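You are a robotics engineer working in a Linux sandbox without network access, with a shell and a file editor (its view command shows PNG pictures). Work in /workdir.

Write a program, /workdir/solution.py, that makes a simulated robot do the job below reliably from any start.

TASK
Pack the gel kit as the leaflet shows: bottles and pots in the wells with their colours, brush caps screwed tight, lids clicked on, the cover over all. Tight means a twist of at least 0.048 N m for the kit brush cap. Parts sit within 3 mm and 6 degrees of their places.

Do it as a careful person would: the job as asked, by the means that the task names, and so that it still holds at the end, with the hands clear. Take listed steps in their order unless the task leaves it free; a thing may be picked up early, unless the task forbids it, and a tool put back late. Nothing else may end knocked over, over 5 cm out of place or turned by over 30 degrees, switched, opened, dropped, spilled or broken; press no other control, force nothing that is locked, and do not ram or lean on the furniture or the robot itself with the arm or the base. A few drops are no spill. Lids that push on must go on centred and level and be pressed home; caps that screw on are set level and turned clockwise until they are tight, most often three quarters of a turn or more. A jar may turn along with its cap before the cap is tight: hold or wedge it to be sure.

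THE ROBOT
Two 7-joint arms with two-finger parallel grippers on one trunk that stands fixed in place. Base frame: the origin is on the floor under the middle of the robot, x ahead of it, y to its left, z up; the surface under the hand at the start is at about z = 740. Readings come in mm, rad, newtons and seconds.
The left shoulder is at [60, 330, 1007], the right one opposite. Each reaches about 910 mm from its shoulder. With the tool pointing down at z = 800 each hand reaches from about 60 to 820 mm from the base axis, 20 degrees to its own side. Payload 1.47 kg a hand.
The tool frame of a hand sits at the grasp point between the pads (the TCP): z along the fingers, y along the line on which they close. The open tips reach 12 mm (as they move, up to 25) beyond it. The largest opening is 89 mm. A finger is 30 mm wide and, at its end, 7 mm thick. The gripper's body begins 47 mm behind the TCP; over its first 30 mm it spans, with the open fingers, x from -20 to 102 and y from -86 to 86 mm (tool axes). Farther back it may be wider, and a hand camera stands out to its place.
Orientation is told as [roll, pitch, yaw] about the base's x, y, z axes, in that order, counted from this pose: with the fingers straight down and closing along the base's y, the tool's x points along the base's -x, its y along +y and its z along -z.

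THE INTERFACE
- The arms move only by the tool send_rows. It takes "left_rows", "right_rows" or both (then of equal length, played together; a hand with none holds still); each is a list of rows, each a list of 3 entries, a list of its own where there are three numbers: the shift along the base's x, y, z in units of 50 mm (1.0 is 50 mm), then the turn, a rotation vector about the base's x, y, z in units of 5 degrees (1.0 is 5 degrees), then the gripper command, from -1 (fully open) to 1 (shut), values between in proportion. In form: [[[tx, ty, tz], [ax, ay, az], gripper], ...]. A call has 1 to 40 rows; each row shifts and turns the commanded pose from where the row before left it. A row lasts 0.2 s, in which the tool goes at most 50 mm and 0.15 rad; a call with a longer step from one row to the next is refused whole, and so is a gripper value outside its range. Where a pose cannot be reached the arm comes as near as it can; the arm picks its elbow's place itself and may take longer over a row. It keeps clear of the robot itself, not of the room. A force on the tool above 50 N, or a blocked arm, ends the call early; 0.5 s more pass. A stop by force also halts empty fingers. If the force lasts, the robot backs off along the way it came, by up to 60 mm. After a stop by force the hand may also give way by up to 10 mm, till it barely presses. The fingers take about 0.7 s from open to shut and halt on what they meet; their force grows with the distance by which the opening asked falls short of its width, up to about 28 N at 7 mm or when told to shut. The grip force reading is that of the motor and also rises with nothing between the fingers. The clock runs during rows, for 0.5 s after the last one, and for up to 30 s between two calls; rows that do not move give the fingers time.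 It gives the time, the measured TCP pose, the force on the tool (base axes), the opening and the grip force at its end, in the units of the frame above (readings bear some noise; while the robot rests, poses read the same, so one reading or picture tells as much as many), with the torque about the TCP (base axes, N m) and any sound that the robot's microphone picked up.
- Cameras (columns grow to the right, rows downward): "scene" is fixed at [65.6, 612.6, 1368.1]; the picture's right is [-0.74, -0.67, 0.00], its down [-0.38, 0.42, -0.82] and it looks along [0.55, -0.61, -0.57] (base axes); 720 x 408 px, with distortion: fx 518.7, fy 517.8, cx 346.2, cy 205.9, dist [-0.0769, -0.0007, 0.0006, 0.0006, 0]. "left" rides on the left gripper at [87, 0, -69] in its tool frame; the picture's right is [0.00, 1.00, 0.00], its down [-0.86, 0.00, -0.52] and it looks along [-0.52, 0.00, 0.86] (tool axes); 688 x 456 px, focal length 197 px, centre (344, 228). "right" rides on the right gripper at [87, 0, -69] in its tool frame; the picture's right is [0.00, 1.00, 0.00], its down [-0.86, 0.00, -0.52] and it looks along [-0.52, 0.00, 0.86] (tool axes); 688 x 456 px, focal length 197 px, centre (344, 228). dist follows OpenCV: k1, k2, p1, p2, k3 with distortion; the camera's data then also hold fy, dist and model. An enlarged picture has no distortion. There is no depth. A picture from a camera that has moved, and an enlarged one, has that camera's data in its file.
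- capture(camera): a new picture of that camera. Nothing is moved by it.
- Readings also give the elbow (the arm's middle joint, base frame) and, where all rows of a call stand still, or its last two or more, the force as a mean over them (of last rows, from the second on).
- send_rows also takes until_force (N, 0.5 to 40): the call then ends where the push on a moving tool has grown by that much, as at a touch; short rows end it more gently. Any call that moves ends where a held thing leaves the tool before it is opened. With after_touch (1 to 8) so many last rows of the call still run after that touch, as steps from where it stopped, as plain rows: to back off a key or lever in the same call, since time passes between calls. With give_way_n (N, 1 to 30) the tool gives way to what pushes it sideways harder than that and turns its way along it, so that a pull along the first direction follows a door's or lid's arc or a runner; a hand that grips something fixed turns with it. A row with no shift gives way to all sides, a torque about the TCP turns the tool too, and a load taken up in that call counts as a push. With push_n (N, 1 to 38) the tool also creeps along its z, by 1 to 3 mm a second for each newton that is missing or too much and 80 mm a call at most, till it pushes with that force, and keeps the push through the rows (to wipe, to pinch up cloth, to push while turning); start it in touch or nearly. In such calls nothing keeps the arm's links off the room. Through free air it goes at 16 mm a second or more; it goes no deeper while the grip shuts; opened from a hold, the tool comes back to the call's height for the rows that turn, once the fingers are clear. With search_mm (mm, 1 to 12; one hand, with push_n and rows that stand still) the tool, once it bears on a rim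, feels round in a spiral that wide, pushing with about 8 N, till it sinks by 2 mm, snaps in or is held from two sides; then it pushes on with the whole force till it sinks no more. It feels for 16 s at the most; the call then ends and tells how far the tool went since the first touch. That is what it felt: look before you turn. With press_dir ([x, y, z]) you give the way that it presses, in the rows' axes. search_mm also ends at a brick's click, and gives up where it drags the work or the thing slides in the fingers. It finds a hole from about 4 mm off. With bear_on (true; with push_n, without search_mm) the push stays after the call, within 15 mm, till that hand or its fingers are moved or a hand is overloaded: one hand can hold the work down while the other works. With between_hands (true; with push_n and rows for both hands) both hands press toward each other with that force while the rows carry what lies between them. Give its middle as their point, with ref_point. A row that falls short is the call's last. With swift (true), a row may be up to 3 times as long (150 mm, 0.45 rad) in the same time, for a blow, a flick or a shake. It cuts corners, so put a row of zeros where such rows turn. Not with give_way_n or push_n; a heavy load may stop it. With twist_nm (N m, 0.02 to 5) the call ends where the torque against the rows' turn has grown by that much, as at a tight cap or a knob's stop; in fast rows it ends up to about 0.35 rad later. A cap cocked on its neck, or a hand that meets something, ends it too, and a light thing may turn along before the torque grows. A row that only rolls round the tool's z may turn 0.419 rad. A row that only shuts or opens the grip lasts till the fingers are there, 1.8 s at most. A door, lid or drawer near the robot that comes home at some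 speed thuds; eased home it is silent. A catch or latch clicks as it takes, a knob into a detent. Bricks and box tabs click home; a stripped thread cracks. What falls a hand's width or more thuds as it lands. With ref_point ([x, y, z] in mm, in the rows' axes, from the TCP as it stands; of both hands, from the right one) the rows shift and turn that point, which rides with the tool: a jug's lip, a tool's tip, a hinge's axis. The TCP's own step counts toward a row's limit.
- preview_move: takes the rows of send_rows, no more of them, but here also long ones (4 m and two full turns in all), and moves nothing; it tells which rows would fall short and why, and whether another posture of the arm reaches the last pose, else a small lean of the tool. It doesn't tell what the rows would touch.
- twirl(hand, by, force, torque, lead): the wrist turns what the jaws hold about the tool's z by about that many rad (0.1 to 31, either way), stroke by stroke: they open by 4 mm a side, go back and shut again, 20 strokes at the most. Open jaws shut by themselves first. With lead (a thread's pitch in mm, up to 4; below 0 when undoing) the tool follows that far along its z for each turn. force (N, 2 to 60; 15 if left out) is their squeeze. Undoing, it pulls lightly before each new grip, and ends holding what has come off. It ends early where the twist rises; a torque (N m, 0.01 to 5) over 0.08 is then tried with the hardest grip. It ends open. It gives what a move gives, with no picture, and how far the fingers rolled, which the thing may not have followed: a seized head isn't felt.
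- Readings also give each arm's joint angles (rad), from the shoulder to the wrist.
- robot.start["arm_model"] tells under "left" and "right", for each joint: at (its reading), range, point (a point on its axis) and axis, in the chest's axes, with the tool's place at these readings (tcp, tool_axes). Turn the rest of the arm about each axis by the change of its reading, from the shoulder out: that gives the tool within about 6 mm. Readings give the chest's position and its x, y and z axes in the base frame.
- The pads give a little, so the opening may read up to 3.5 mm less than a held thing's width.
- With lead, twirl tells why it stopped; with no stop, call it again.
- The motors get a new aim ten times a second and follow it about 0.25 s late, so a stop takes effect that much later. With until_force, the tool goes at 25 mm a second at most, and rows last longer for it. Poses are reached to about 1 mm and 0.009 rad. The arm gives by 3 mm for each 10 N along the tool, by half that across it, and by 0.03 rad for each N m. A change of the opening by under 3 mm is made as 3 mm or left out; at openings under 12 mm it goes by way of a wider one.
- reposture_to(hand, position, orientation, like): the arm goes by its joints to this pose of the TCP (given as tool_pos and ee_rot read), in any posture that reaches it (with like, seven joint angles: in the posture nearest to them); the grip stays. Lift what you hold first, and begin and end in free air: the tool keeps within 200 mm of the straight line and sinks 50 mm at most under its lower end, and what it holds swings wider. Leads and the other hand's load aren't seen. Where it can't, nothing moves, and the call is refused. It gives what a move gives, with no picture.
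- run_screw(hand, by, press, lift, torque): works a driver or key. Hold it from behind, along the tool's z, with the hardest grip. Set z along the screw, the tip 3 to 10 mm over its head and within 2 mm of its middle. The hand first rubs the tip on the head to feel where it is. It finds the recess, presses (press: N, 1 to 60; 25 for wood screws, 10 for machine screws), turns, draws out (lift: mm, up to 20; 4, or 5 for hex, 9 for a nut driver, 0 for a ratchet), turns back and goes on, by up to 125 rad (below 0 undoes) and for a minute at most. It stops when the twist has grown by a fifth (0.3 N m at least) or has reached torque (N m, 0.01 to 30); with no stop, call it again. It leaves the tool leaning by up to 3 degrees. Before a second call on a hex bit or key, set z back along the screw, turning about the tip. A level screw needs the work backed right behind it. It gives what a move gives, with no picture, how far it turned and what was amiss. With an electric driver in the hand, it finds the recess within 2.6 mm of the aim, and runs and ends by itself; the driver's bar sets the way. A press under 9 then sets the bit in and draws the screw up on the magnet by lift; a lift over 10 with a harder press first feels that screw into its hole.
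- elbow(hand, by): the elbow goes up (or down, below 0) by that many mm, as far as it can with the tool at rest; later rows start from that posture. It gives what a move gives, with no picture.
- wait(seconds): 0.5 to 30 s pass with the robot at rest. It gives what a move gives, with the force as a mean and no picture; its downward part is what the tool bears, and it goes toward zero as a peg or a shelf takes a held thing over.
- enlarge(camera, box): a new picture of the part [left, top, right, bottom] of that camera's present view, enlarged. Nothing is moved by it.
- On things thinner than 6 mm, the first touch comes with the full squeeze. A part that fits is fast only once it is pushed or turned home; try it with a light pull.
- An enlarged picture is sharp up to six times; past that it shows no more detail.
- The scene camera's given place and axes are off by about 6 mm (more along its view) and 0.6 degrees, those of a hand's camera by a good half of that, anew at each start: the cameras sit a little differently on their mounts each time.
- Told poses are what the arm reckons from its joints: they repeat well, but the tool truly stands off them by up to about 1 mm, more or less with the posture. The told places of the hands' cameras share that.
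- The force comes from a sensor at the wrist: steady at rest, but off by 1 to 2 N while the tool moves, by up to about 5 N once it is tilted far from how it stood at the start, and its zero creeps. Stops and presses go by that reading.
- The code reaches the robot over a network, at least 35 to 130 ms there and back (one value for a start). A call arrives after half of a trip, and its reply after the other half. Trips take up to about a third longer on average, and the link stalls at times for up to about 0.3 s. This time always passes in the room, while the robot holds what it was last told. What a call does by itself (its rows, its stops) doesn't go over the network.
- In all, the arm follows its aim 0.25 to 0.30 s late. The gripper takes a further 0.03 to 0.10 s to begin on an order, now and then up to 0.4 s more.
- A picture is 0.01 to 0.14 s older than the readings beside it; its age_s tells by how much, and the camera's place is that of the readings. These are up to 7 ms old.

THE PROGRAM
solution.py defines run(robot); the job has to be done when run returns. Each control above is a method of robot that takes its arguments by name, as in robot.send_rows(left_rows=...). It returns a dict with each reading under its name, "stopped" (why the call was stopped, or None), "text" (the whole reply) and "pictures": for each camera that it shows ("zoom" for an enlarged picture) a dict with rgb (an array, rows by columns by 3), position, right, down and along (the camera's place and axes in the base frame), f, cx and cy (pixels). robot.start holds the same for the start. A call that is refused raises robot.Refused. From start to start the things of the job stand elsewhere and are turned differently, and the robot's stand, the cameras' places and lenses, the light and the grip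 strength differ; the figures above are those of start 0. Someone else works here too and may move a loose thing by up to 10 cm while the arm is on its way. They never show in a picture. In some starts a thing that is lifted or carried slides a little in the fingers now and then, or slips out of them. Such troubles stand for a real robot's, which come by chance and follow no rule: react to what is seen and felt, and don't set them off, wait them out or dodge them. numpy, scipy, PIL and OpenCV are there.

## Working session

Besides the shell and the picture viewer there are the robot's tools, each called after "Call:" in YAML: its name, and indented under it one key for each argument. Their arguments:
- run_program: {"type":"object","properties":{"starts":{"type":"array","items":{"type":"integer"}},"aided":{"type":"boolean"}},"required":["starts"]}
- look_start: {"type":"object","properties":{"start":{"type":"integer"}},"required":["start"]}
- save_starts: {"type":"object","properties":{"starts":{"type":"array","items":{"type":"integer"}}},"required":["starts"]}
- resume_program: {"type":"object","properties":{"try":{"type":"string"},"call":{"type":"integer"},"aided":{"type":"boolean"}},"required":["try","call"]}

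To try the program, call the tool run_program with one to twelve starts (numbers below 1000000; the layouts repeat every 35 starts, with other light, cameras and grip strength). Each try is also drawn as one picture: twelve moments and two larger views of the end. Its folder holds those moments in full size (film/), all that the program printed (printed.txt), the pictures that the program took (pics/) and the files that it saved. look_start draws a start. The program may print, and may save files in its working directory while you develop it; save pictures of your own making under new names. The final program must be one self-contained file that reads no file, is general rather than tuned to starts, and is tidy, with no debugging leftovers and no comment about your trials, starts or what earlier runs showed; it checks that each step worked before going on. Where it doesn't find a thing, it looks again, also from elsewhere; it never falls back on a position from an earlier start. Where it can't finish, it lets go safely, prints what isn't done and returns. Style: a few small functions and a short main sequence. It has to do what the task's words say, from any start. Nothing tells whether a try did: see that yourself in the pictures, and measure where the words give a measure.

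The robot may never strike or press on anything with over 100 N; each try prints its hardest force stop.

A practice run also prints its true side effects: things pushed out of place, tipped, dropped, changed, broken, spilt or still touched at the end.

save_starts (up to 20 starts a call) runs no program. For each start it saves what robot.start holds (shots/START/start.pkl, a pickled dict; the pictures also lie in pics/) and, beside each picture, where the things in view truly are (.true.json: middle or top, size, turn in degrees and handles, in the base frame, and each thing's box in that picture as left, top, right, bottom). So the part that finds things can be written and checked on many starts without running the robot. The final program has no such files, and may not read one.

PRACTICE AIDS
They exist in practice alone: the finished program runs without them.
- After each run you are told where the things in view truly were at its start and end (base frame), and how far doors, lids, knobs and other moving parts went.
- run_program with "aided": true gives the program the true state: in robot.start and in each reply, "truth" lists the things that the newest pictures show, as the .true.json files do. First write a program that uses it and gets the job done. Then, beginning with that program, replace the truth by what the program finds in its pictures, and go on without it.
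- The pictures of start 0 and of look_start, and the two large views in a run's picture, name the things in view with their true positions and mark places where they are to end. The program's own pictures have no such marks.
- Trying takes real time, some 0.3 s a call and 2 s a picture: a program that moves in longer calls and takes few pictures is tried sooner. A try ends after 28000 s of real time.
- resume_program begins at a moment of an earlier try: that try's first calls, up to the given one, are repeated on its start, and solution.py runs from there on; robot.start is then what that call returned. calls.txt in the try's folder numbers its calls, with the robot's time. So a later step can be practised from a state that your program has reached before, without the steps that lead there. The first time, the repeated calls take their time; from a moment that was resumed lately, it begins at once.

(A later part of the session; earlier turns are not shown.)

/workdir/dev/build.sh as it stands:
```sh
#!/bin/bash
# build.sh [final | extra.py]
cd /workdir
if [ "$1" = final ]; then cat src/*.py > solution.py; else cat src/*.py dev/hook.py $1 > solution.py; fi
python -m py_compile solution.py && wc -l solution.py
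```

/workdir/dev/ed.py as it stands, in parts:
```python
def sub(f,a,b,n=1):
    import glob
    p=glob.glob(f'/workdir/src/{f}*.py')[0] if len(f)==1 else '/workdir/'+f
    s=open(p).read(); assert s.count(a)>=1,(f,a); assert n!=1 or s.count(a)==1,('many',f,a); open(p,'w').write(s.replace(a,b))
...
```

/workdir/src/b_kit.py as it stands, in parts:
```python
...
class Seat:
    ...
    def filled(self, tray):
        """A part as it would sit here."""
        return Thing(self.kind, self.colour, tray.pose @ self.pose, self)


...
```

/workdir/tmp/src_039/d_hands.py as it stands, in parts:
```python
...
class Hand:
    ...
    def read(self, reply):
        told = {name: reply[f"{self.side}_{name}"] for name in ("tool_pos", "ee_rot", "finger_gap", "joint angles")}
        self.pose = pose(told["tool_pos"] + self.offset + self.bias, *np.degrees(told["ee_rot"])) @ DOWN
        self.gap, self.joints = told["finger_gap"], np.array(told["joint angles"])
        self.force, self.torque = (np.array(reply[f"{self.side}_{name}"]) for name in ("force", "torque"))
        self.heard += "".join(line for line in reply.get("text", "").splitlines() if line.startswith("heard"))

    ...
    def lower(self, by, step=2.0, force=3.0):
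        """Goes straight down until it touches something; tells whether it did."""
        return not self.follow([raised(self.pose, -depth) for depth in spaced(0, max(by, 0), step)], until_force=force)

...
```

```bash
cd /workdir; cat src/f_find.py
```

```text
# ---------------------------------------------------------------- finding things

PRINT = 0.26


def find_tray(bench, hand):
    """Looks over the table from several places until the tray shows, and notes its rough pose."""
    for ahead, aside in product((580, 460, 700), (0, 200, -200)):
        view = look(bench, [hand], np.array([ahead, aside, TABLE]), [(-60, 40 * hand.sign, 460)], 260)
        score, place = spot_tray(view)
        if score > 0.35:
            return bench.move_tray(place)
    raise Setback("the tray is nowhere to be seen")


def find_leaflet(bench, views):
    """The leaflet stands behind the tray and is the one tall thing that the hands have to keep off."""
    guesses = [bench.tray.pose @ pose((220, 0, 0), yaw=yaw) @ LEAFLET.stances[0][0] for yaw in range(-15, 16, 3)]
    place = search(views, bench.leaflet, guesses, 160, 10)[1]
    bench.leaflet.pose = adjust(views, LEAFLET, place, (20, 20, 0, 0, 0, 3), 12)[1]


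def calibrate(bench, hand):
    """Learns how the camera sits on its mount from pictures of the tray, and gives the tray's pose as this arm has it.

    The unknowns are the tray's shift and yaw, the camera's shift and turn, and the arm's own error in each picture.
    """
    tray, middle = bench.tray.pose, bench.tray.middle
    views = [look(bench, [hand], middle, [apply(pose(yaw=hand.bearing(middle) + twist), (out, 0, up))], 100, twist)
             for twist, out, up in ((-90, 125, 195), (-45, 0, 240), (0, 125, 195), (45, 0, 240), (90, 125, 195))]

    def place(view, values):
        camera = shifted(view.told, values[10:].reshape(-1, 3)[views.index(view)]) @ pose(values[4:7], *values[7:10])
        return view.camera @ inv(camera) @ tray @ pose(values[:3], yaw=values[3])

    values, share = refine(views, TRAY, place, (15, 15, 0.5, 3) + (3, 3, 6, 0.25, 0.25, 0.25) + (0.5,) * 15, 30)
    if share < 0.6:
        raise Setback("the tray's pictures don't agree")
    strip = apply(place(views[1], values), grid([-33], spaced(-85, 85, 5), [TRAY_TOP]))
    hand.white = [np.median(sample(tint, views[1].pixels(strip) / 2)) for tint in views[1].tint()[:2]]
    hand.mount_error = pose(values[4:7], *values[7:10])
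    return tray @ pose((*values[:2], 0), yaw=values[3])


def align_hands(bench):
    """Calibrates both cameras, and corrects the arms' readings so that they agree on where the tray stands."""
    trays = []
    for hand in bench.hands:
        find_tray(bench, hand)
        trays.append(calibrate(bench, hand))
    bench.move_tray(moved(trays[0], *np.divide(difference(*trays), 2)))
    for hand, tray in zip(bench.hands, trays):
        hand.offset += difference(tray, bench.tray.pose)[0].clip(-2, 2)


def fit(views, thing, guess, reach, solids):
    """Refines the pose of a thing that rests at a known height, which pictures may see a little off: (merit, pose)."""
    share, place = adjust(views, thing.kind, guess, (3, 3, 0.5 * (len(views) > 1), 0, 0, 8), reach, solids)
    height = place[2, 3] - guess[2, 3]
    return share * search(views, thing, [place], 1, 1, solids)[0] / (1 + (height / 5) ** 4), raised(place, -height)


def swivelled(thing, turn):
    """The thing's pose, turned about its middle by a rotation vector."""
    return pose(thing.middle) @ moved(pose(), (0, 0, 0), turn) @ pose(-thing.middle) @ thing.pose


def turned(thing, yaws):
    return [swivelled(thing, (0, 0, yaw)) for yaw in yaws]


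def refind(views, thing, yaws, reach, step, solids=()):
    """The best fit of the thing where it was last seen, close by or within the reach: (merit, pose)."""
    nearby = [search(views, thing, turned(thing, yaws), *scope, solids)[1]
              for scope in ((reach / 5, step / 2), (reach, step))]
    return max((fit(views, thing, guess, step + 1, solids) for guess in (thing.pose, *nearby)), key=first)


def settle(views, thing, span, step, solids):
    """The best fit near a rough pose, for a thing with unlike ends also the other way round: (merit, pose)."""
    skews = np.array([-5, 0, 5] if span else [0]) * min(20 / thing.kind.size, 1)
    closer = [search(views, thing, turned(thing, way + skews), step, step / 2, solids)[1]
              for way in ((0, 180) if span == 360 else (0,))]
    return max((fit(views, thing, guess, 1.2 * step, solids) for guess in closer), key=first)


def could_lie(bench, views, place, floor):
    """Whether that place is on the given floor, off the leaflet and in view."""
    off_leaflet = LEAFLET.pieces[0].distance(apply(inv(bench.leaflet.pose), place))
    return (150 < place[0] < 1000 and abs(place[1]) < 700 and bench.floor(place) == floor and off_leaflet > 20
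            and any(view.shows(place[None], solids_of(bench.things()))[0] for view in views))


def sightings(bench, views, thing, upset):
    """Every place where the pictures may show such a thing: (merit, thing). An upset one may lie any way up."""
    kind, solids, step = thing.kind, solids_of(bench.things()), max(2.5, thing.kind.size / 20)
    ways = product(enumerate(kind.stances), (TABLE, TABLE + TRAY_TOP)) if upset else [((0, kind.stances[0]), TABLE)]
    for (rank, (stance, span)), floor in ways:
        middle = apply(stance, kind.pieces[0].middle)
        places = (place for place in blobs(views, thing, floor + middle[2]) if could_lie(bench, views, place, floor))
        for place in islice(places, 14 if floor == TABLE else 4):
            near = [view for view in views if view.shows(place[None])[0]]
            guesses = [pose(place, yaw=yaw) @ pose(-middle) @ stance
                       for yaw in np.arange(0, max(span, 1), np.clip(300 / kind.size, 5, 15))]
            rough = replace(thing, pose=search(near, thing, guesses, max(5 * step, kind.size / 2), step, solids)[1])
            merit, found = settle(near, rough, span, step, solids)
            yield merit * (0.85 if rank else 1), Thing(kind, thing.colour, found)
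    for seat in SEATS if upset else ():
        if seat.kind is kind and seat not in bench.done:
            merit, found = fit(views, thing, bench.tray.pose @ seat.pose, 2, solids)
            yield merit, Thing(kind, thing.colour, found)


def pierces(one, other):
    body = other.kind.pieces[0]
    return body.distance(apply(inv(other.pose) @ one.pose, one.kind.skin)).min() < -min(0.95 * body.half.min(), 4)


def overlap(one, other):
    """Whether two things would stand in each other. One may sit on its mate, and the hollow cover over any."""
    if {one.kind, other.kind} in MATES and abs(one.middle[2] - other.middle[2]) > 7.5:
        return False
    return (norm(one.middle - other.middle) < 0.6 * min(one.kind.size, other.kind.size)
            or any(pierces(a, b) for a, b in ((one, other), (other, one)) if a.kind is not COVER))


def missing(bench):
    """How many things of each kind and colour are not known yet."""
    return Counter([seat.sort for seat in SEATS] + FIXTURES) - Counter(part.sort for part in bench.parts)


def is_free(bench, thing):
    return not any(overlap(thing, part) for part in bench.parts)


def identify(bench, found, least):
    """Adds the best set of sightings that don't overlap to the known parts."""
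    for merit, thing in sorted(found, key=first, reverse=True):
        if merit > least and missing(bench)[thing.sort] and is_free(bench, thing):
            bench.parts.append(thing)


def sweep(bench):
    """Pictures of the whole table, from other places each time."""
    views, shift = [], 45 * np.array([np.sin(2 * bench.sweeps), np.sin(5 * bench.sweeps), 0])
    bench.sweeps += 1
    for hand in bench.hands:
        for ahead, aside in ((-150, 110), (20, 110), (190, 110), (190, 370), (20, 370), (-150, 370)):
            target = bench.tray.pose[:3, 3] + [ahead, aside * hand.sign, 0] + shift
            views.append(look(bench, [hand], target, [(0, 0, 420)], 190))
    return views


def first_survey(bench):
    """Finds the things as they were laid out."""
    views = sweep(bench)
    find_leaflet(bench, views)
    overlook_wells(bench, views)
    identify(bench, [found for sort in missing(bench) for found in sightings(bench, views, Thing(*sort), False)], 0.12)
    if len(bench.parts) < 10:
        raise Setback("most of the kit is missing")
    bench.note_area()


def could_lean(bench, kind, where):
    """Whether a thing in that pose is near the table or the tray without standing in either."""
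    skin = apply(inv(bench.tray.pose) @ where, kind.skin)
    walled_in = (TRAY.pieces[0].distance(skin) < -3) & np.all([well.distance(skin) > 3 for well in WELLS], 0)
    return -3 < skin[:, 2].min() < TRAY_TOP + 25 and not walled_in.any() or kind is COVER


def leanings(thing):
    """Rough poses about the thing's middle, in one group for each way that its axis may point."""
    kind = thing.kind
    if kind is COVER:
        return [[swivelled(thing, turn)] for turn in grid(range(-30, 31, 10), range(-30, 31, 10), [0])]
    spins = [0] if len(kind.twins) > 8 else range(0, 180 if kind is BOARD else 90, 30)
    spun = [pose(-kind.pieces[0].middle, yaw=spin) for spin in spins]
    return [pose(thing.middle, 0, tilt, yaw) @ spun for tilt, yaw in grid(range(0, 181, 20), range(0, 360, 20))]


def tumbled(bench, views, thing):
    """Fits of a thing that may lean on something or sit in a well: (merit, thing)."""
    kind, solids = thing.kind, solids_of(bench.things())
    rough = [search(views, thing, guesses, 10, 2, solids, np.eye(3)) for guesses in leanings(thing)]
    for _, place in sorted((found for found in rough if could_lean(bench, kind, found[1])), key=first)[-15:]:
        guesses = [swivelled(replace(thing, pose=place), turn) for turn in grid(*[(-8, 0, 8)] * 3)]
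        place = search(views, thing, guesses, 3, 1, solids, np.eye(3))[1]
        share, place = adjust(views, kind, place, (2, 2, 2, 6, 6, 6), 2, solids)
        if could_lean(bench, kind, place):
            yield 0.7 * share * search(views, thing, [place], 1, 1, solids)[0], replace(thing, pose=place)


def unevenness(view, lid):
    """How much the brightness varies over the lid's upper side: a closed top is even, a hollow has shadows."""
    spots = np.vstack([ring(2 * radius, 2 * radius, radius, 5.5) for radius in (6.1, 9, 12)]) + lid.middle
    return np.ptp(np.percentile(np.log(sample(view.image, view.pixels(spots)).mean(2) + 4), [10, 90]))


def overlook_wells(bench, views):
    """The rims of the wells look much like the parts that belong there."""
    for view in views:
        view.overlook([apply(bench.tray.pose, hole) for hole in HOLES])


def inspect(bench, thing):
    """Looks closely from both long sides at a thing that may lie any way up: (merit, thing)."""
    length = thing.pose[:3, thing.kind.pieces[0].half.argmax()]
    frame = pose(yaw=heading(length) if len(thing.kind.twins) < 8 or thing.kind is CAP else 0)
    sides = [apply(frame, grid((-70, 0, 70), [side], [200])) for side in (95, -95)]
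    views = [look(bench, bench.hands, thing.middle, eyes, thing.kind.size + 35) for eyes in sides]
    overlook_wells(bench, views)
    return best_sighting(bench, views, thing)


def best_sighting(bench, views, thing):
    """What close pictures tell of the thing's pose: (merit, thing). A lid's outline doesn't tell which side is up."""
    def best(found):
        return max([(0, thing)] + [(merit, other) for merit, other in found
                                   if norm(other.middle - thing.middle) < 30 and is_free(bench, other)], key=first)

    merit, thing = best(sightings(bench, views, thing, True))
    if thing.perched:
        merit = 0
    if thing.kind.grips and merit < 0.2:
        merit, thing = best([(merit, thing), *tumbled(bench, views, thing)])
    if thing.kind is LID and abs(thing.pose[2, 2]) > 0.8:
        if (np.mean([unevenness(view, thing) for view in views]) > 0.35) == (thing.pose[2, 2] > 0):
            thing.pose = thing.pose @ inverted(11)
    return merit, thing


def recover(bench, views, sort, least):
    """Looks closely at the likeliest places of a missing thing, and adds what it finds to the known parts."""
    tried, found = [], []
    for merit, thing in sorted(sightings(bench, views, Thing(*sort), True), key=first, reverse=True):
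        untried = len(tried) < 3 and all(norm(thing.middle - at) > 25 for at in tried)
        if untried and merit > least / 3 and is_free(bench, thing):
            tried.append(thing.middle)
            with suppress(Setback):
                merit, thing = inspect(bench, thing)
            found.append((merit, thing))
            identify(bench, found, 0.15)
            if not missing(bench)[sort]:
                return
    identify(bench, found, least)


def survey(bench, seat):
    """Looks over the table again, keeps what is still in place and searches for the rest, above all the seat's part."""
    for least in (0.12, 0.09, 0.06):
        views = sweep(bench)
        bench.move_tray(refind(views, bench.tray, range(-30, 31, 5), 110, 5)[1])
        overlook_wells(bench, views)
        doubted = [part for part in bench.parts if part.seat not in bench.done]
        bench.parts = [part for part in bench.parts if part.seat in bench.done]
        solids = solids_of(bench.things())
        for part in doubted:
            merit, place = fit(views, part, part.pose, 2.5, solids)
            if norm(place - part.pose) < 6:
                identify(bench, [(merit, part)], 0.1)
        for sort in missing(bench):
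            recover(bench, views, sort, least)
        if any(part.sort == seat.sort and part.seat not in bench.done for part in bench.parts):
            return


def confirm(bench, view, thing, reach=12):
    """Makes sure by a close picture that the thing is about where it was thought to be, and notes its exact pose."""
    solids = solids_of(bench.things(thing))
    round_upright = len(thing.kind.twins) > 8 and abs(thing.pose[2, 2]) > 0.99
    merit, place = refind([view], thing, [0] if round_upright else (0, -7, 7), reach, 1.5, solids)
    thing.pose = place
    reversed_merit = fit([view], thing, turned(thing, [180])[0], 2, solids)[0] if thing.kind in (CAP, BOTTLE) else 0
    if merit < 0.1 or reversed_merit > 1.2 * merit:
        raise Setback("a part is not where it was seen")


def as_packed(bench, views, part):
    """How a packed part sits: in its seat, or tipped in its well with what it is fastened to: (merit, pose)."""
    solids, home = solids_of(bench.things(part)), bench.tray.pose @ part.seat.pose
    pivot = pose((*home[:2, 3], TABLE + WELL_FLOOR + 7))
    guesses = [moved(pivot, (0, 0, 0.3 * norm(turn)), turn) @ inv(pivot) @ home
               for turn in grid(range(-24, 25, 6), range(-24, 25, 6), [0])]
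    place = search(views, part, guesses, 3, 1.5, solids, np.eye(3))[1]
    share, place = adjust(views, part.kind, place, (2, 2, 1, 2, 2, 0), 2, solids)
    tipped = 0.7 * share * search(views, part, [place], 1, 1, solids)[0], place
    return max(fit(views, part, home, 2, solids), tipped, key=first)


def find_tipped(bench):
    """Looks over the packed tray and gives a part that has tipped, if any. One that has gone counts as not done."""
    views = [look(bench, bench.hands, bench.tray.middle + [0, 0, 20], [(-60, side, 230)], 105) for side in (90, -90)]
    check_tray(bench, views[0], solids_of(bench.things(bench.tray)))
    for part in [part for part in bench.parts if part.seat and part.kind not in (BOTTLE, POT)]:
        merit, place = as_packed(bench, views, part)
        if merit < 0.03:
            bench.parts.remove(part)
            bench.done.remove(part.seat)
            raise Setback(f"the {part.seat.name} is no longer in its place")
        if norm(replace(part, pose=place).middle - part.seat.filled(bench.tray).middle) > 4:
            return part, place


def label_signs(view, bottle, solids):
    """For each side of the bottle, how much fine print shows at the label's height; nan where that can't be seen."""
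    signs = np.full(4, np.nan)
    for side, turn in enumerate(turns(4)):
        face = bottle.pose @ turn
        towards = apply(inv(face), view.eye) - [-13, 0, 19]
        label = apply(face, grid([-13], range(-7, 8), range(14, 27)))
        if -towards[0] / norm(towards) > 0.2 and view.shows(label, solids).mean() > 0.9:
            patch = np.log(sample(view.image, view.pixels(label)).mean(2) + 4).reshape(15, -1)
            signs[side] = np.median(abs(cv2.Laplacian(patch, -1, ksize=3)[1:-1, 1:-1]))
    return signs


def find_label(bench, bottle):
    """Looks at the bottle's corners until the label shows or three sides are bare, and puts the label at its -x."""
    signs = np.full(4, np.nan)
    for _ in range(4):
        unknown = np.isnan(signs)
        corners = [side for side in range(4) if unknown[side] or unknown[(side + 1) % 4]]
        eyes = [(bottle.pose @ turns(4)[side])[:3, :3] @ [-85, -85, 200] for side in corners]
        view = look(bench, bench.hands, bottle.middle, eyes, 45)
        confirm(bench, view, bottle)
        signs = np.fmax(signs, label_signs(view, bottle, solids_of(bench.things(bottle))))
        if (signs > PRINT).any() or np.isnan(signs).sum() <= 1:
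            bottle.pose, bottle.label_known = bottle.pose @ turns(4)[np.nan_to_num(signs, nan=PRINT).argmax()], True
            return
```

```bash
cd /workdir; cat src/g_plan.py
```

```text
# ---------------------------------------------------------------- planning

PITCHES = (-35, -30, -20, -10, 0, 10, 20, 30, 35, 40, 45, 50, 55, 60)
PAD_SPOTS = grid(np.arange(-14, 15, 2), [0], np.arange(-14, 22))


@dataclass(eq=False)
class Plan:
    """A way to move a part: the grasp in the part's frame, the part's pose in the shut hand, and where it goes."""
    cost: float
    hand: Hand = None
    part: Thing = None
    grip: Grip = None
    grasp: np.ndarray = None
    hold: np.ndarray = None
    opening: float = 0.0
    seat: Seat = None
    goal: np.ndarray = None


def price(plan):
    return plan.cost


def hover(kind):
    """How far above its place a part is approached from."""
    return 100 if kind is COVER else 55


def pad_cover(grip, where, tool):
    """For each spot of the pads that could lie on the grip's middle, the share of the grip that the pads then cover."""
    zone = grid(*[np.linspace(-1, 1, 9 if half > 3 else 3) if half else [0] for half in grip.half])
    weights = 1 - (zone ** 2).sum(1) / 5
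    x, _, z = ((zone * grip.half) @ where[:3, :3].T @ tool[:3, :3]).T
    across, _, deep = PAD_SPOTS.T
    covered = (abs(x + across[:, None]) < 14.5) & (abs(deep[:, None] - z - 18) < 17.5)
    share = covered @ weights / weights.sum() - 0.003 * abs(across) - 0.002 * abs(deep - 10)
    return share * (across * grip.aside >= grip.aside ** 2)


def keeps_off(bench, kind, grip, places, tools):
    """For each pose and each spot of the pads, whether the fingertips stay clear of what the part stands on."""
    middles, ups = tools[:, :3, 3], tools[:, 2, :3]
    floors = np.maximum(bench.floor(middles), kind.foot(places) + grip.ledge)
    return ups @ (PAD_SPOTS * [-1, 0, 1]).T > (floors + grip.margin + 15 * abs(ups[:, 0]) - middles[:, 2])[:, None]


def proposals(bench, part, goals, choices):
    """Plans that the arms can reach, for goals (seat, pose, cost) and the chosen grips; room is not yet asked for."""
    kind, back = part.kind, inv(part.pose)
    places, extras = (np.array([goal[column] for goal in goals]) for column in (1, 2))
    for grip in [grip for grip in choices if abs(part.pose[2, :3] @ grip.axis) < grip.lean]:
        axis, middle = part.pose[:3, :3] @ grip.axis, apply(part.pose, grip.middle)
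        for pitch in PITCHES:
            level = tool_pose(middle, pitch, heading(axis) - 90)
            aligned = moved(level, (0, 0, 0), np.degrees(np.cross(level[:3, 1], axis)))
            placed = places @ back @ aligned
            able = np.flatnonzero((placed[:, 2, 2] < -0.3) & (abs(placed[:, 2, 1]) < 0.2))
            merits = (pad_cover(grip, part.pose, aligned) * keeps_off(bench, kind, grip, part.pose[None], aligned[None])
                      * keeps_off(bench, kind, grip, places[able], placed[able]))
            spots = np.tile(pose(), (len(able), 1, 1))
            spots[:, :3, 3] = PAD_SPOTS[merits.argmax(1)] * [-1, 0, 1] - [0, 0, fingertip(grip.width)]
            costs = extras[able] + grip.cost + np.where(merits.max(1) > 0.15, 3 * (1 - merits.max(1)), np.inf)
            holds = inv(back @ aligned @ spots)
            for hand, skew in product(bench.hands, grip.skews if len(able) else ()):
                grasps = moved(aligned, (0, 0, 0), (0, 0, skew)) @ spots
                totals = costs + skew ** 2 / 90 + sum(hand.strain(raised(tools, hover(kind)))
                                                     for tools in (grasps, placed[able] @ spots))
                opening = min(grip.width + grip.spare + 1.1 * abs(skew), WIDE_OPEN)
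                for row in np.flatnonzero(totals < np.inf):
                    seat, goal, _ = goals[able[row]]
                    yield Plan(totals[row], hand, part, grip, back @ grasps[row], holds[row], opening, seat, goal)


def released(grip):
    return min(grip.width + 9, WIDE_OPEN)


def leaving(seat, goal, hold):
    """The tool's poses from setting a part down to letting it go."""
    return [goal @ pose((0, 0, -by)) @ inv(hold) for by in spaced(0, seat.drag, 10)]


def best_plan(bench, part, goals, ignore=None, choices=None):
    """The cheapest plan that has room at both ends; its cost is infinite if there is none."""
    obstacles, best, known = bench.obstacles(part, ignore), Plan(np.inf), {}

    def crowding(tool, opening):
        key = tool.round(1).tobytes(), opening
        if key not in known:
            room = hand_clearance(obstacles, tool, opening)
            known[key] = max(8 - room, 0) / 3 if room > MARGIN else np.inf
        return known[key]

    for plan in sorted(proposals(bench, part, goals, choices or part.kind.grips) if goals else (), key=price):
        if plan.cost >= best.cost:
            break
        plan.cost += crowding(part.pose @ plan.grasp, plan.opening)
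        if plan.cost < best.cost:
            plan.cost += max(crowding(tool, released(plan.grip)) for tool in leaving(plan.seat, plan.goal, plan.hold))
            best = min(best, plan, key=price)
    return best


def seat_goals(bench, seats, cost=0):
    return [(seat, bench.tray.pose @ seat.pose @ twin, cost) for seat in seats for twin in seat.kind.twins]


def free_spots(bench, part, count=4):
    """Clear places to set the part down: within the area that things were laid out in, and not behind the tray."""
    obstacles, size = bench.obstacles(part)[:, :2], norm(part.kind.skin[:, :2], axis=1).max()

    def drawback(spot):
        room, (ahead, aside) = norm(obstacles - spot, axis=1).min() - size, spot - bench.tray.middle[:2]
        usable = room > 30 and (ahead < 0 or abs(aside) > 150)
        return norm((spot - [450, 0]) * [1, 0.4]) + 4 * max(75 - room, 0) if usable else np.inf

    chosen, spots = [], grid(*(spaced(low + size, high, 25) for low, high in bench.area))
    for cost, *spot in sorted((drawback(spot), *spot) for spot in spots):
        if cost < np.inf and len(chosen) < count and all(norm(other - spot) > 90 for other in chosen):
            chosen.append(np.array(spot))
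    return chosen


def rests(bench, part):
    """Ways to set the part down, as seats; one list for each free spot."""
    stances = [(stance, span) for stance, span in part.kind.stances if part.kind.foot(stance) < 1]
    places = [pose(yaw=yaw) @ pose(apply(stance, part.kind.pieces[0].middle) * [-1, -1, 0]) @ stance
              for stance, span in stances for yaw in range(0, 360 if span else 1, 30)]
    return [[Seat("", part.kind, part.colour, inv(bench.tray.pose) @ pose((*spot, TABLE)) @ place, depth=0,
                  drag=20 if part.kind is LID and abs(place[2, 2]) < 0.5 else 0) for place in places]
            for spot in free_spots(bench, part)]


def direct_plan(bench, part, seat, ignore=None):
    """The best plan straight to the seat. A part that leans or perches has none, nor a bottle with its label unseen."""
    if 0.05 < abs(part.pose[2, 2]) < 0.998 or part.perched or part.kind is BOTTLE and not part.label_known:
        return Plan(np.inf)
    return best_plan(bench, part, seat_goals(bench, [seat]), ignore)


def detours(bench, part, seat):
    """Goals on free spots, each with the cost of going on from there to the seat in one move or in two.

    They serve for every part of this sort, so they keep clear of this one too.
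    """
    goals = []
    for spot in rests(bench, copy(part)):
        there = {rest: replace(part, pose=bench.tray.pose @ rest.pose) for rest in spot}
        onward = {rest: 20 if part.kind is BOTTLE and not part.label_known and rest.pose[2, 2] > 0.9
                  else direct_plan(bench, there[rest], seat, part).cost + 2 for rest in spot}
        near = [goal for rest in spot if onward[rest] < np.inf for goal in seat_goals(bench, [rest], onward[rest])]
        goals += near + [goal for rest in spot if onward[rest] == np.inf
                         for goal in seat_goals(bench, [rest], best_plan(bench, there[rest], near, part).cost + 8)]
    return goals


def makeshifts(kind):
    """Grips for tight places: by the ends, with the pads' edges and with the fingers barely open."""
    low, high = kind.skin[:, 2].min(), kind.skin[:, 2].max()
    ends = [Grip(np.array([0, 0, side]), high - low, (0, 0, (low + high) / 2), (3, 3, 0), 3, give=7)
            for side in (1, -1)]
    return [replace(grip, aside=aside, spare=spare, cost=grip.cost + abs(aside) / 4 + (12 - spare) / 3)
            for grip, aside, spare in product(kind.grips + ends, (0, -10, 10), (12, 5))]


def shift_plan(bench, part, ignore=None):
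    """The cheapest plan that gets the part to a free spot, any way up."""
    goals = seat_goals(bench, chain(*rests(bench, part)[:2]))
    plan = best_plan(bench, part, goals, ignore)
    return plan if plan.hand else best_plan(bench, part, goals, ignore, makeshifts(part.kind))


def ways_out(bench, part):
    """Plans for a part that is hemmed in: to get it out, or else a loose neighbour that is in the way."""
    yield shift_plan(bench, part)
    loose = [other for other in bench.parts if other is not part and other.kind.grips and not other.seat]
    for other in sorted(loose, key=lambda other: norm(other.middle - part.middle) - other.kind.size)[:3]:
        if shift_plan(bench, part, other).hand:
            yield shift_plan(bench, other)


def gets_shut_in(bench, part):
    """Whether the parts that go into the tray before this one would keep the hands from it."""
    turn = max(index for index, seat in enumerate(SEATS) if seat.sort == part.sort)
    later = copy(bench)
    later.parts = [seat.filled(bench.tray) for seat in SEATS[:turn]]
    later.parts += [other for other in bench.parts if other.sort in FIXTURES]
    here = Seat("", part.kind, part.colour, inv(bench.tray.pose) @ part.pose, depth=0)
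    return not best_plan(later, part, [(here, part.pose, 0)]).hand


def precautions(bench):
    """Plans that bring forward, while the tray is still empty, what could not be reached later."""
    for part in bench.parts if not bench.done else ():
        if part.kind in (CAP, POT, LID, BLOCK) and not part.seat and gets_shut_in(bench, part):
            plan = shift_plan(bench, part)
            if plan.hand and not gets_shut_in(bench, replace(part, pose=plan.goal)):
                yield plan


def plan_for(bench, parts, seat):
    """The best plan that takes one of the parts to the seat or, failing that, prepares for it."""
    plans = [Plan(np.inf)] + [direct_plan(bench, part, seat) for part in parts]
    if parts and min(plans, key=price).cost > 14:
        goals = detours(bench, parts[0], seat)
        plans += [best_plan(bench, part, goals) for part in parts]
    for plan in chain(precautions(bench), [min(plans, key=price)], *(ways_out(bench, part) for part in parts)):
        if plan.hand:
            return plan
    raise Setback("no part for it is in sight and in reach")
```

```bash
cd /workdir; cat src/h_job.py
```

```text
# ---------------------------------------------------------------- handling

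TIGHT = 0.065
THREAD_PITCH = 2.5
WELL_TWIST = 4.5
BRUSH_IN = 18
NUDGES = [(1, 0), (-1, 0), (0, 1), (0, -1), (2, 0), (-2, 0), (1, 1), (-1, -1), (1, -1), (-1, 1),
          (3, 0), (-3, 0), (0, 2), (0, -2), (4, 0), (-4, 0), (5, 0), (-5, 0), (6, 0), (-6, 0)]
STANDOFF = 7


def pick(bench, plan):
    hand, part, lift = plan.hand, plan.part, hover(plan.part.kind)
    grasp, placed = part.pose @ plan.grasp, plan.goal @ inv(plan.hold)
    travel(bench, hand, raised(grasp, lift), grasp, raised(grasp, 110), raised(placed, 110), placed)
    hand.grip(plan.opening)
    confirm(bench, hand.view(part.middle, part.kind.size + 22), part)
    grasp = part.pose @ plan.grasp
    if hand_clearance(bench.obstacles(part), grasp, plan.opening) < 1:
        raise Setback("there is no room for the fingers")
    hand.go(raised(grasp, lift))
    if hand.lower(lift, step=4):
        hand.awkward.append(grasp)
        raise Setback("the fingers met something")
    hand.grip(plan.grip.width - 8)
    if not -plan.grip.give < hand.gap - plan.grip.width < 2:
        raise Setback("the fingers did not close on the part")
    hand.load, hand.hold = part, plan.hold
    hand.go(raised(hand.pose, lift))


def check_hold(hand, view):
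    """Measures how far the part has slid in the fingers, across the line of sight. The soft block shows squashed."""
    part, tool = hand.load, hand.pose
    squash = tool @ np.diag([1, hand.gap / 24 if part.kind is BLOCK else 1, 1, 1])
    x, _, z = apply(hand.hold, part.kind.pieces[0].middle) - MOUNT[:3, 3]
    axes, expected = (tool @ pose(pitch=heading((z, x))))[:3, :3], squash @ hand.hold
    near, far = (search([view], Thing(part.kind, "any"), [expected], reach, 0.5, plane=axes.T[:1])
                 for reach in (1.5, 13))
    kept, slid = (adjust([view], part.kind, guess, (1.5, 1, 0.1, 0.3, 0.7, 0.3), 1.2, axes=axes)
                  for guess in (expected, far[1]))
    has_slid = slid[0] > kept[0] + 0.12 or part.kind is CAP and far[0] > 1.25 * near[0]
    by, turn = difference(expected, (slid if has_slid else kept)[1])
    part.pose = moved(tool @ hand.hold, by, turn)
    hand.hold = inv(tool) @ part.pose
    return abs(by @ axes[:, 0])


def check_tray(bench, view, solids):
    """Follows small moves of the tray. Gives its pose as this picture has it, height included."""
    share, place = adjust([view], TRAY, bench.tray.pose, (3, 3, 0.7, 0.1, 0.1, 0.7), 4, solids)
    if share < 0.4:
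        raise Setback("the tray is not where it was seen")
    bench.move_tray(pose((*place[:2, 3], TABLE), yaw=heading(place[:, 0])))
    return place


def best_twin(bench, hand, seat, grip):
    """The seat's pose, in the tray's frame, that is easiest to reach with the part as it is held."""
    obstacles = bench.obstacles(hand.load)

    def cost(twin):
        tools = leaving(seat, bench.tray.pose @ seat.pose @ twin, hand.hold)
        strain = hand.strain(raised(tools[0], hover(seat.kind)))
        room = min(hand_clearance(obstacles, tool, released(grip)) for tool in tools) if strain < np.inf else 0
        return strain + max(8 - room, 0) / 3 if room > 0.5 else np.inf

    least, twin = min(((cost(twin), twin) for twin in seat.kind.twins), key=first)
    if least == np.inf:
        raise Setback("the part can't be put there as it is held")
    return seat.pose @ twin


def line_up(bench, hand, seat, goal):
    """Brings the held part close above its seat, by pictures that show both."""
    for _ in range(4):
        view = hand.view((hand.pose @ hand.hold)[:3, 3] if seat.kind is not COVER else hand.pose[:3, 3], 55)
        overlook_wells(bench, [view])
        if check_hold(hand, view) > 2 and seat in CAP_SEATS + LID_SEATS:
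            raise Slide("the part has slid in the fingers")
        tray = check_tray(bench, view, solids_of(bench.things(bench.tray))) if seat.depth else bench.tray.pose
        aim = raised(tray @ goal @ inv(hand.hold), seat.depth + STANDOFF)
        by, turn = difference(hand.load.pose, aim @ hand.hold)
        hand.go(aim)
        if norm(by[:2]) < 0.8 and norm(turn) < 1 and abs(by[2]) < 3 or not seat.depth:
            return


def sink(hand, lowest):
    """Lowers the part until it bears firmly, easing it past bevels and walls that rub. Gives the hand's height then."""
    rest = hand.force
    for _ in range(6):
        if not hand.lower(hand.pose[2, 3] - lowest, step=1.2, force=2):
            raise Setback("the part found nothing to rest on")
        if any(hand.push(rest, 0.8) > 4 for _ in range(7)):
            break
    return hand.pose[2, 3]


def nudge(hand, middle, offset, lift):
    """Lifts the hand and takes it to one side of the middle, the first figure being the way a part can slide in it."""
    above = raised(hand.pose, lift)
    aside = shifted(middle, 1.2 * pose(yaw=hand.angles(middle)[2])[:3, :2] @ offset)
    hand.go(above, raised(aside, above[2, 3] - aside[2, 3]))


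def ease_on(hand, seat, seated):
    """With its brush in the bottle a cap may have caught the thread, so it is wiggled but never lifted off."""
    middle = hand.pose
    for offset in NUDGES[:4]:
        nudge(hand, middle, offset, 4)
        if sink(hand, seated - 10) - seated < seat.play:
            return


def insert(hand, seat):
    """Lowers the part into its seat, and tries to the sides where it stops short."""
    top, seated = hand.pose, hand.pose[2, 3] - seat.depth - STANDOFF
    for offset in [None] + NUDGES if seat.depth else [None]:
        if offset:
            nudge(hand, top, offset, min(top[2, 3] - hand.pose[2, 3], 7 if norm(offset) < 2.5 else np.inf))
        short = sink(hand, seated - 10) - seated
        if short < seat.play:
            return
        if seat in CAP_SEATS and short < BRUSH_IN:
            return ease_on(hand, seat, seated)
        if short > seat.depth + 4.5:
            break
    raise Setback("the part does not go in")


def topple(hand, drag):
    """Drags a lid's edge over the table until it tilts in the fingers; let go, it falls on its open side."""
    way, hand.load = hand.load.pose[:3, 2] * [-1, -1, 0], None
    hand.follow([hand.pose] + [shifted(hand.pose, way * by - [0, 0, 2]) for by in spaced(0, drag, 2.3)])


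def put(bench, hand, seat, grip):
    """Sets the held part into a seat or on a free spot, lets go and checks that it stays there."""
    part, goal = hand.load, best_twin(bench, hand, seat, grip)
    placed = bench.tray.pose @ goal @ inv(hand.hold)
    travel(bench, hand, raised(placed, seat.depth + 18), placed)
    line_up(bench, hand, seat, goal)
    insert(hand, seat)
    if seat.drag:
        topple(hand, seat.drag)
    hand.grip(released(grip))
    part.pose = bench.tray.pose @ goal
    hand.go(raised(hand.pose, hover(part.kind)))
    if seat.drag:
        raise Setback("the lid was turned over and has to be found again")
    if seat not in CAP_SEATS + LID_SEATS:
        confirm(bench, hand.view(part.middle, part.kind.size + 22), part, 3 if seat.depth else 8)
    if seat.depth and norm(part.pose - bench.tray.pose @ goal) > 4:
        raise Setback("the part does not sit in its place")
    part.seat, bench.screwed[seat] = seat if seat.depth else None, 0


def best_arc(bench, cap, opening):
    """The hand and the clockwise stroke, as tool poses, that turn the cap best."""
    top, obstacles = apply(cap.pose, (0, 0, 41)), bench.obstacles(cap)
    best = np.inf, None, None
    for hand, pitch, half in product(bench.hands, range(0, 31, 5), (90, 60, 40, 25)):
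        arc = [tool_pose(top, pitch, hand.bearing(top) + 180 + twist) for twist in spaced(-half, half, 5)[::-1]]
        cost = max(hand.strain(raised(tool, 25)) for tool in arc) + pitch / 5 + 90 / half
        if cost < best[0] and all(hand_clearance(obstacles, tool, opening) > MARGIN for tool in arc[::4]):
            best = cost, hand, arc
    if best[0] == np.inf:
        raise Setback("no hand can turn the cap")
    return best[1:]


def is_tight(hand, rest):
    """Twists on in small steps and tells whether the cap withstands a tight cap's torque with the hand at rest."""
    for _ in range(6):
        twisted = moved(hand.pose, (0, 0, 0), (0, 0, -3))
        hand.follow([hand.pose, twisted, twisted, twisted])
        if hand.torque[2] - rest > TIGHT:
            return True
    return False


def reach_for(bench, hand, tool, opening):
    """Takes the hand to that pose over the tray, from above and after a last look at the tray."""
    travel(bench, hand, raised(tool, 35), tool)
    hand.grip(opening)
    before = bench.tray.pose
    check_tray(bench, hand.view(tool[:3, 3] - [0, 0, 50], 70), solids_of(bench.things(bench.tray)))
    hand.go(raised(bench.tray.pose @ inv(before) @ tool, 35))
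    if hand.lower(35, step=4):
        raise Setback("the fingers met something")


def screw(bench, cap):
    """Turns the cap clockwise, stroke by stroke, and tells whether it got tight. A cocked cap is set on anew."""
    opening = 29
    hand, arc = best_arc(bench, cap, opening)
    reach_for(bench, hand, arc[0], opening)
    start, stroke = hand.pose, [raised(tool, -THREAD_PITCH * 5 * step / 360) for step, tool in enumerate(arc)]
    tight = False
    for _ in range(1200 // (5 * len(arc))):
        hand.grip(9)
        if not 13 < hand.gap < 19:
            raise Setback("the cap is not between the fingers")
        rest = hand.torque[2]
        stuck = not hand.follow(stroke, twist_nm=TIGHT) and is_tight(hand, rest)
        angle = bench.screwed[cap.seat] + hand.angles(start)[2] - hand.angles(hand.pose)[2]
        tight = stuck and angle > 150
        if tight:
            hand.follow([hand.pose, moved(hand.pose, (0, 0, 0), (0, 0, WELL_TWIST))])
            break
        if stuck:
            hand.go(start, raised(start, 6))
            hand.lower(7)
        else:
            bench.screwed[cap.seat] = angle
        hand.grip(opening)
        hand.go(start)
    hand.grip(opening)
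    hand.follow(hand.path(hand.pose, raised(hand.pose, 40)))
    return tight


def press(bench, lid):
    """Presses on the middle of the lid with the fingertips, and tells whether it snapped home."""
    top, opening = apply(lid.pose, (0, 0, 11)), 14

    def options():
        for hand, pitch, twist in product(bench.hands, range(0, 31, 5), TWISTS):
            tips = tool_pose(top, pitch, hand.bearing(top) + 180 + twist)
            yield hand, raised(tips @ pose((15 * (pitch > 0), 0, -fingertip(opening))), 10), pitch / 3

    hand, tool = easiest(bench, options(), opening)
    reach_for(bench, hand, tool, opening)
    hand.heard, rest = "", hand.force
    on_neck = hand.lower(14) and tool[2, 3] - hand.pose[2, 3] > 5.5
    for _ in range(30 if on_neck else 0):
        if hand.push(rest, 2) > 44 or "snap" in hand.heard:
            break
    hand.follow(hand.path(hand.pose, raised(tool, 40)))
    return "snap" in hand.heard


def set_upright(bench, part, place):
    """Takes a part that has tipped in its well and swings it back."""
    tipped, home = replace(part, pose=place), bench.tray.pose @ part.seat.pose
    plans = (best_plan(bench, tipped, [(part.seat, home, 0)], part, choices)
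             for choices in (part.kind.grips, makeshifts(part.kind)))
    plan = next((plan for plan in plans if plan.hand), None)
    if not plan:
        raise Setback(f"the {part.seat.name} has tipped and is out of reach")
    reach_for(bench, plan.hand, place @ plan.grasp, plan.opening)
    plan.hand.grip(plan.grip.width - 8)
    plan.hand.go(raised(home @ inv(plan.hold), 7))
    plan.hand.lower(10, force=2)
    plan.hand.grip(released(plan.grip))
    plan.hand.go(raised(plan.hand.pose, 55))
    print(f"Set upright again: {part.seat.name}")


# ---------------------------------------------------------------- the job

def deliver(bench, seat):
    """Takes a fitting part to the seat, or to a free spot if it needs another grasp. One on the tray comes first."""
    parts = [part for part in bench.parts if part.sort == seat.sort and not part.seat]
    parts = [part for part in parts if bench.floor(part.middle) > TABLE] or parts
    if seat.kind is BOTTLE and parts and parts[0].pose[2, 2] > 0.9 and not parts[0].label_known:
        find_label(bench, parts[0])
    if seat is COVER_SEAT and parts and not parts[0].perched and (tipped := find_tipped(bench)):
        return set_upright(bench, *tipped)
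    carry(bench, plan_for(bench, parts, seat))


def carry(bench, plan):
    """Carries out a plan. If that fails, the part is set down, or else counts as lost."""
    try:
        pick(bench, plan)
        put(bench, plan.hand, plan.seat, plan.grip)
    except Setback as setback:
        if not set_down(bench, plan):
            bench.parts.remove(plan.part)
        elif isinstance(setback, Slide):
            return print(f"Set down to be taken anew: {setback}")
        raise


def set_down(bench, plan):
    """Sets a part that is still held on a free spot of the table; tells whether it stands there."""
    for rest in chain(*rests(bench, plan.part)):
        if plan.hand.load:
            with suppress(Setback):
                put(bench, plan.hand, rest, plan.grip)
                return True
    return False


def clear_hands(bench):
    """Lets go of everything, with a held part resting on what is below it, and parks the hands."""
    for hand in bench.hands:
        with suppress(Setback):
            if hand.load:
                hand.lower(hand.pose[2, 3] - TABLE, step=3)
        if hand.gap < WIDE_OPEN - 10:
            hand.grip(hand.gap + 8)
        hand.load = None
        with suppress(Setback):
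            park(bench, hand)


def get_ready(bench):
    """Finds the tray, calibrates both cameras on it and finds the parts."""
    for hand in bench.hands:
        hand.unwind()
        park(bench, hand)
    for _ in range(4):
        try:
            align_hands(bench)
            return first_survey(bench)
        except Setback as setback:
            print(f"Looking again: {setback}")
    raise Setback("the table can't be made out")


def fasten(bench, part):
    """Screws a cap tight or clicks a lid on. One that does not take counts as lost, to be found and set on anew."""
    if part.kind in (CAP, LID) and not (screw if part.kind is CAP else press)(bench, part):
        bench.parts.remove(part)
        raise Setback("it did not take")


def advance(bench, seat):
    """Takes the next step for the seat: brings its part, or fastens the part that is there."""
    seated = [part for part in bench.parts if part.seat is seat]
    if seated:
        fasten(bench, seated[0])
        bench.done.append(seat)
    else:
        deliver(bench, seat)


def pack(bench):
    """Fills the seats in their order. After a setback it looks over the table anew and tries again."""
    steps, unsure = Counter(), bool(set(missing(bench)) - set(FIXTURES))
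    while bench.undone():
        seat = bench.undone()[0]
        steps[seat] += 1
        if steps[seat] > 20:
            raise Setback("too many setbacks")
        try:
            if unsure:
                clear_hands(bench)
                survey(bench, seat)
            unsure = False
            advance(bench, seat)
        except Setback as setback:
            print(f"{seat.name}: {setback}")
            unsure = True


def run(robot):
    bench = Bench(robot)
    try:
        get_ready(bench)
        pack(bench)
    except (Setback, robot.Refused) as reason:
        print(f"Gave up: {reason}")
    clear_hands(bench)
    print("Not done: " + ", ".join(seat.name for seat in bench.undone()) if bench.undone() else "The kit is packed.")
```

```bash
cd /workdir; cat dev/ed.py; grep -n "as_packed" -A14 dev/hook.py | head -60; cat dev/sv.py | head -40
```

```text
def sub(f,a,b,n=1):
    import glob
    p=glob.glob(f'/workdir/src/{f}*.py')[0] if len(f)==1 else '/workdir/'+f
    s=open(p).read(); assert s.count(a)>=1,(f,a); assert n!=1 or s.count(a)==1,('many',f,a); open(p,'w').write(s.replace(a,b))
def func(f,name,new):
    import glob,re
    p=glob.glob(f'/workdir/src/{f}*.py')[0]; s=open(p).read()
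    m=re.search(r'^( *)def %s\('%name,s,re.M); assert m,name; ind=m.group(1)
    e=re.search(r'\n\n+(?= {0,%d}\S)'%len(ind),s[m.start():]); end=m.start()+e.start() if e else len(s.rstrip('\n'))
    t=s[:m.start()]+new.strip('\n')+s[end:] if new.strip() else s[:m.start()].rstrip('\n')+s[end:]
    open(p,'w').write(t)
109:_wrap('as_packed',after=_asp,quiet=True)
110-_run=run
111-def run(robot):
112-    _D.log=open('log.txt','w'); t=_time.time(); c=_time.process_time()
113-    try: globals().get('_main',_run)(_Robot(robot))
114-    except Exception: _L(_tb.format_exc()); print(_tb.format_exc()[-700:])
115-    finally: _pickle.dump(dict(views=_D.views,events=_D.events),open('trace.pkl','wb'))
116-    print('clock %.0f wall %.0f cpu %.0f calls %d'%(_D.clock,_time.time()-t,_time.process_time()-c,_D.n))
# offline first survey: sv.py RUN...
exec(open('/workdir/dev/pl.py').read())
TN={'bottle':'kit bottle','cap':'brush cap','pot':'glitter pot','lid':'pot lid','block':'buffing','board':'emery','cover':'cover'}
def centre(t): return apply(t.pose,(t.kind.skin.min(0)+t.kind.skin.max(0))/2)
def true_err(t,truth):
    c=[x for x in truth if TN.get(KN[t.kind],'?') in x['name'] and (t.kind not in(BOTTLE,POT) or t.colour in x['name'])]
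    return min([norm(centre(t)-x['centre']) for x in c],default=99)
if sys.argv[0].endswith('sv.py'):
  for name in sys.argv[1:]:
    r=Run(name); e=[e for e in r.events if e['tag']=='identify'][0]; b=build(name); b.parts=[]; t0=time.time()
    views=[r.view(i) for i in e['views']]; truth=[t for i in e['views'] for t in r.meta[i]['truth'] or []]
    overlook_wells(b,views)
    found=[f for sort in missing(b) for f in sightings(b,views,Thing(*sort),False)]
    identify(b,found,0.05); M={t:m for m,t in found}; out=[]
    for sort in Counter((p.kind,p.colour) for p in b.parts):
        ps=[p for p in b.parts if (p.kind,p.colour)==sort]; false=max([m for m,t in found if (t.kind,t.colour)==sort and is_free(b,t)],default=0)
        out.append('%s%s %s/%.0f'%(sort[1][:3] if sort[0] in(BOTTLE,POT) else '',KN[sort[0]][:3],','.join('%.0f%s'%(100*M[p],'' if true_err(p,truth)<5 or p.kind in(LID,RACK,REST) else '!') for p in ps),100*false))
    print(name,'%.0fs'%(time.time()-t0),*sorted(out,key=lambda s:s.split()[0][-3:]),'MISSING' if missing(b) else '',sep=' | ',flush=True)
```

```bash
cd /workdir; python - <<'E'
exec(open('dev/ed.py').read())
sub('f',"if norm(replace(part, pose=place).middle - part.seat.filled(bench.tray).middle) > 4:","if norm((replace(part, pose=place).middle - part.seat.filled(bench.tray).middle)[:2]) > 4:")
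sub('h',"plan.hand.lower(10, force=2)","plan.hand.lower(13, force=2)")
E
sed -n 98,110p dev/hook.py; ls runs | tail -20; timeout 500 python dev/sv.py 036_start111 036_start110 036_start112 036_start109 2>&1 | cut -c1-330
```

```text
_wrap('check_tray',after=lambda r,*a:_P(r))
_wrap('deliver',before=lambda b,s:'==== '+s.name+' t%.0f call %d'%(_D.clock,_D.n))
for _n in 'pick put insert screw press survey set_down'.split(): _wrap(_n,before=lambda *a,**k:'')
_sk=sink
def sink(h,low):
    n=_D.n; z=_sk(h,low); _L('sink gap %.1f calls %d'%(z-low-10,_D.n-n)); return z
_wrap('fasten',after=lambda r,b,t:_N(t)+' done')
_wrap('travel'); _wrap('look'); _wrap('set_upright',before=lambda b,p,T:p.seat.name+' '+_P(T))
def _asp(r,b,v,p):
    t=replace(p,pose=r[1]); _D.quiet+=1; up=fit(v,p,b.tray.pose@p.seat.pose,2,solids_of(b.things(p)))[0]; _D.quiet-=1
    return '%s %s merit %.2f upright %.2f off %.1f %s%s'%([x.id for x in v],p.seat.name,r[0],up,norm(t.middle-p.seat.filled(b.tray).middle),_P(r[1]),_T(t))
_wrap('as_packed',after=_asp,quiet=True)
_run=run
034_start31
035_start45
035_start47
036_start105
036_start106
036_start107
036_start109
036_start110
036_start111
036_start112
036_start78
037_start113
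037_start114
037_start115
037_start116
037_start117
037_start118
038_start118
039_start115
040_start118
036_start111 | 18s | blo 66/12 | boa 47,47/0 | purbot 55/0 | redbot 47/0 | pinbot 47/0 | teabot 47/0 | cap 58,55,55,47/7 | cov 72/7 | lid 83,82,79/8 | blupot 43/0 | golpot 43/1 | silpot 36/9 | rac 47/13 | res 67/10 | 
036_start110 | 17s | blo 59/19 | boa 40,38/0 | purbot 56/0 | pinbot 54/0 | teabot 48/0 | redbot 41/0 | cap 56,53,49,46/7 | cov 61/6 | lid 80,73,69/17 | blupot 46/0 | golpot 45/1 | silpot 37/11 | rac 52/12 | res 66/14 | 
036_start112 | 21s | blo 63/14 | boa 40,36/0 | purbot 51/0 | redbot 49/0 | pinbot 46/0 | teabot 41/0 | cap 52,51,49,42/5 | cov 42/8 | lid 80,65,59/7 | blupot 41/0 | golpot 40/1 | silpot 32/7 | rac 46/12 | res 60/9 | 
036_start109 | 22s | blo 66/10 | boa 37,34/0 | redbot 50/0 | purbot 49/0 | pinbot 46/0 | teabot 46/0 | cap 50,48,47,44/3 | cov 69/5 | lid 84,82,71/9 | golpot 50/3 | blupot 37/0 | silpot 33/6 | rac 37/13 | res 67/8 | 
```

```bash
cd /workdir; sed -i 's/norm(t.middle-p.seat.filled(b.tray).middle)/norm((t.middle-p.seat.filled(b.tray).middle)[:2])/' dev/hook.py; dev/build.sh; cp -r src tmp/src_041
```

```text
1903 solution.py
```

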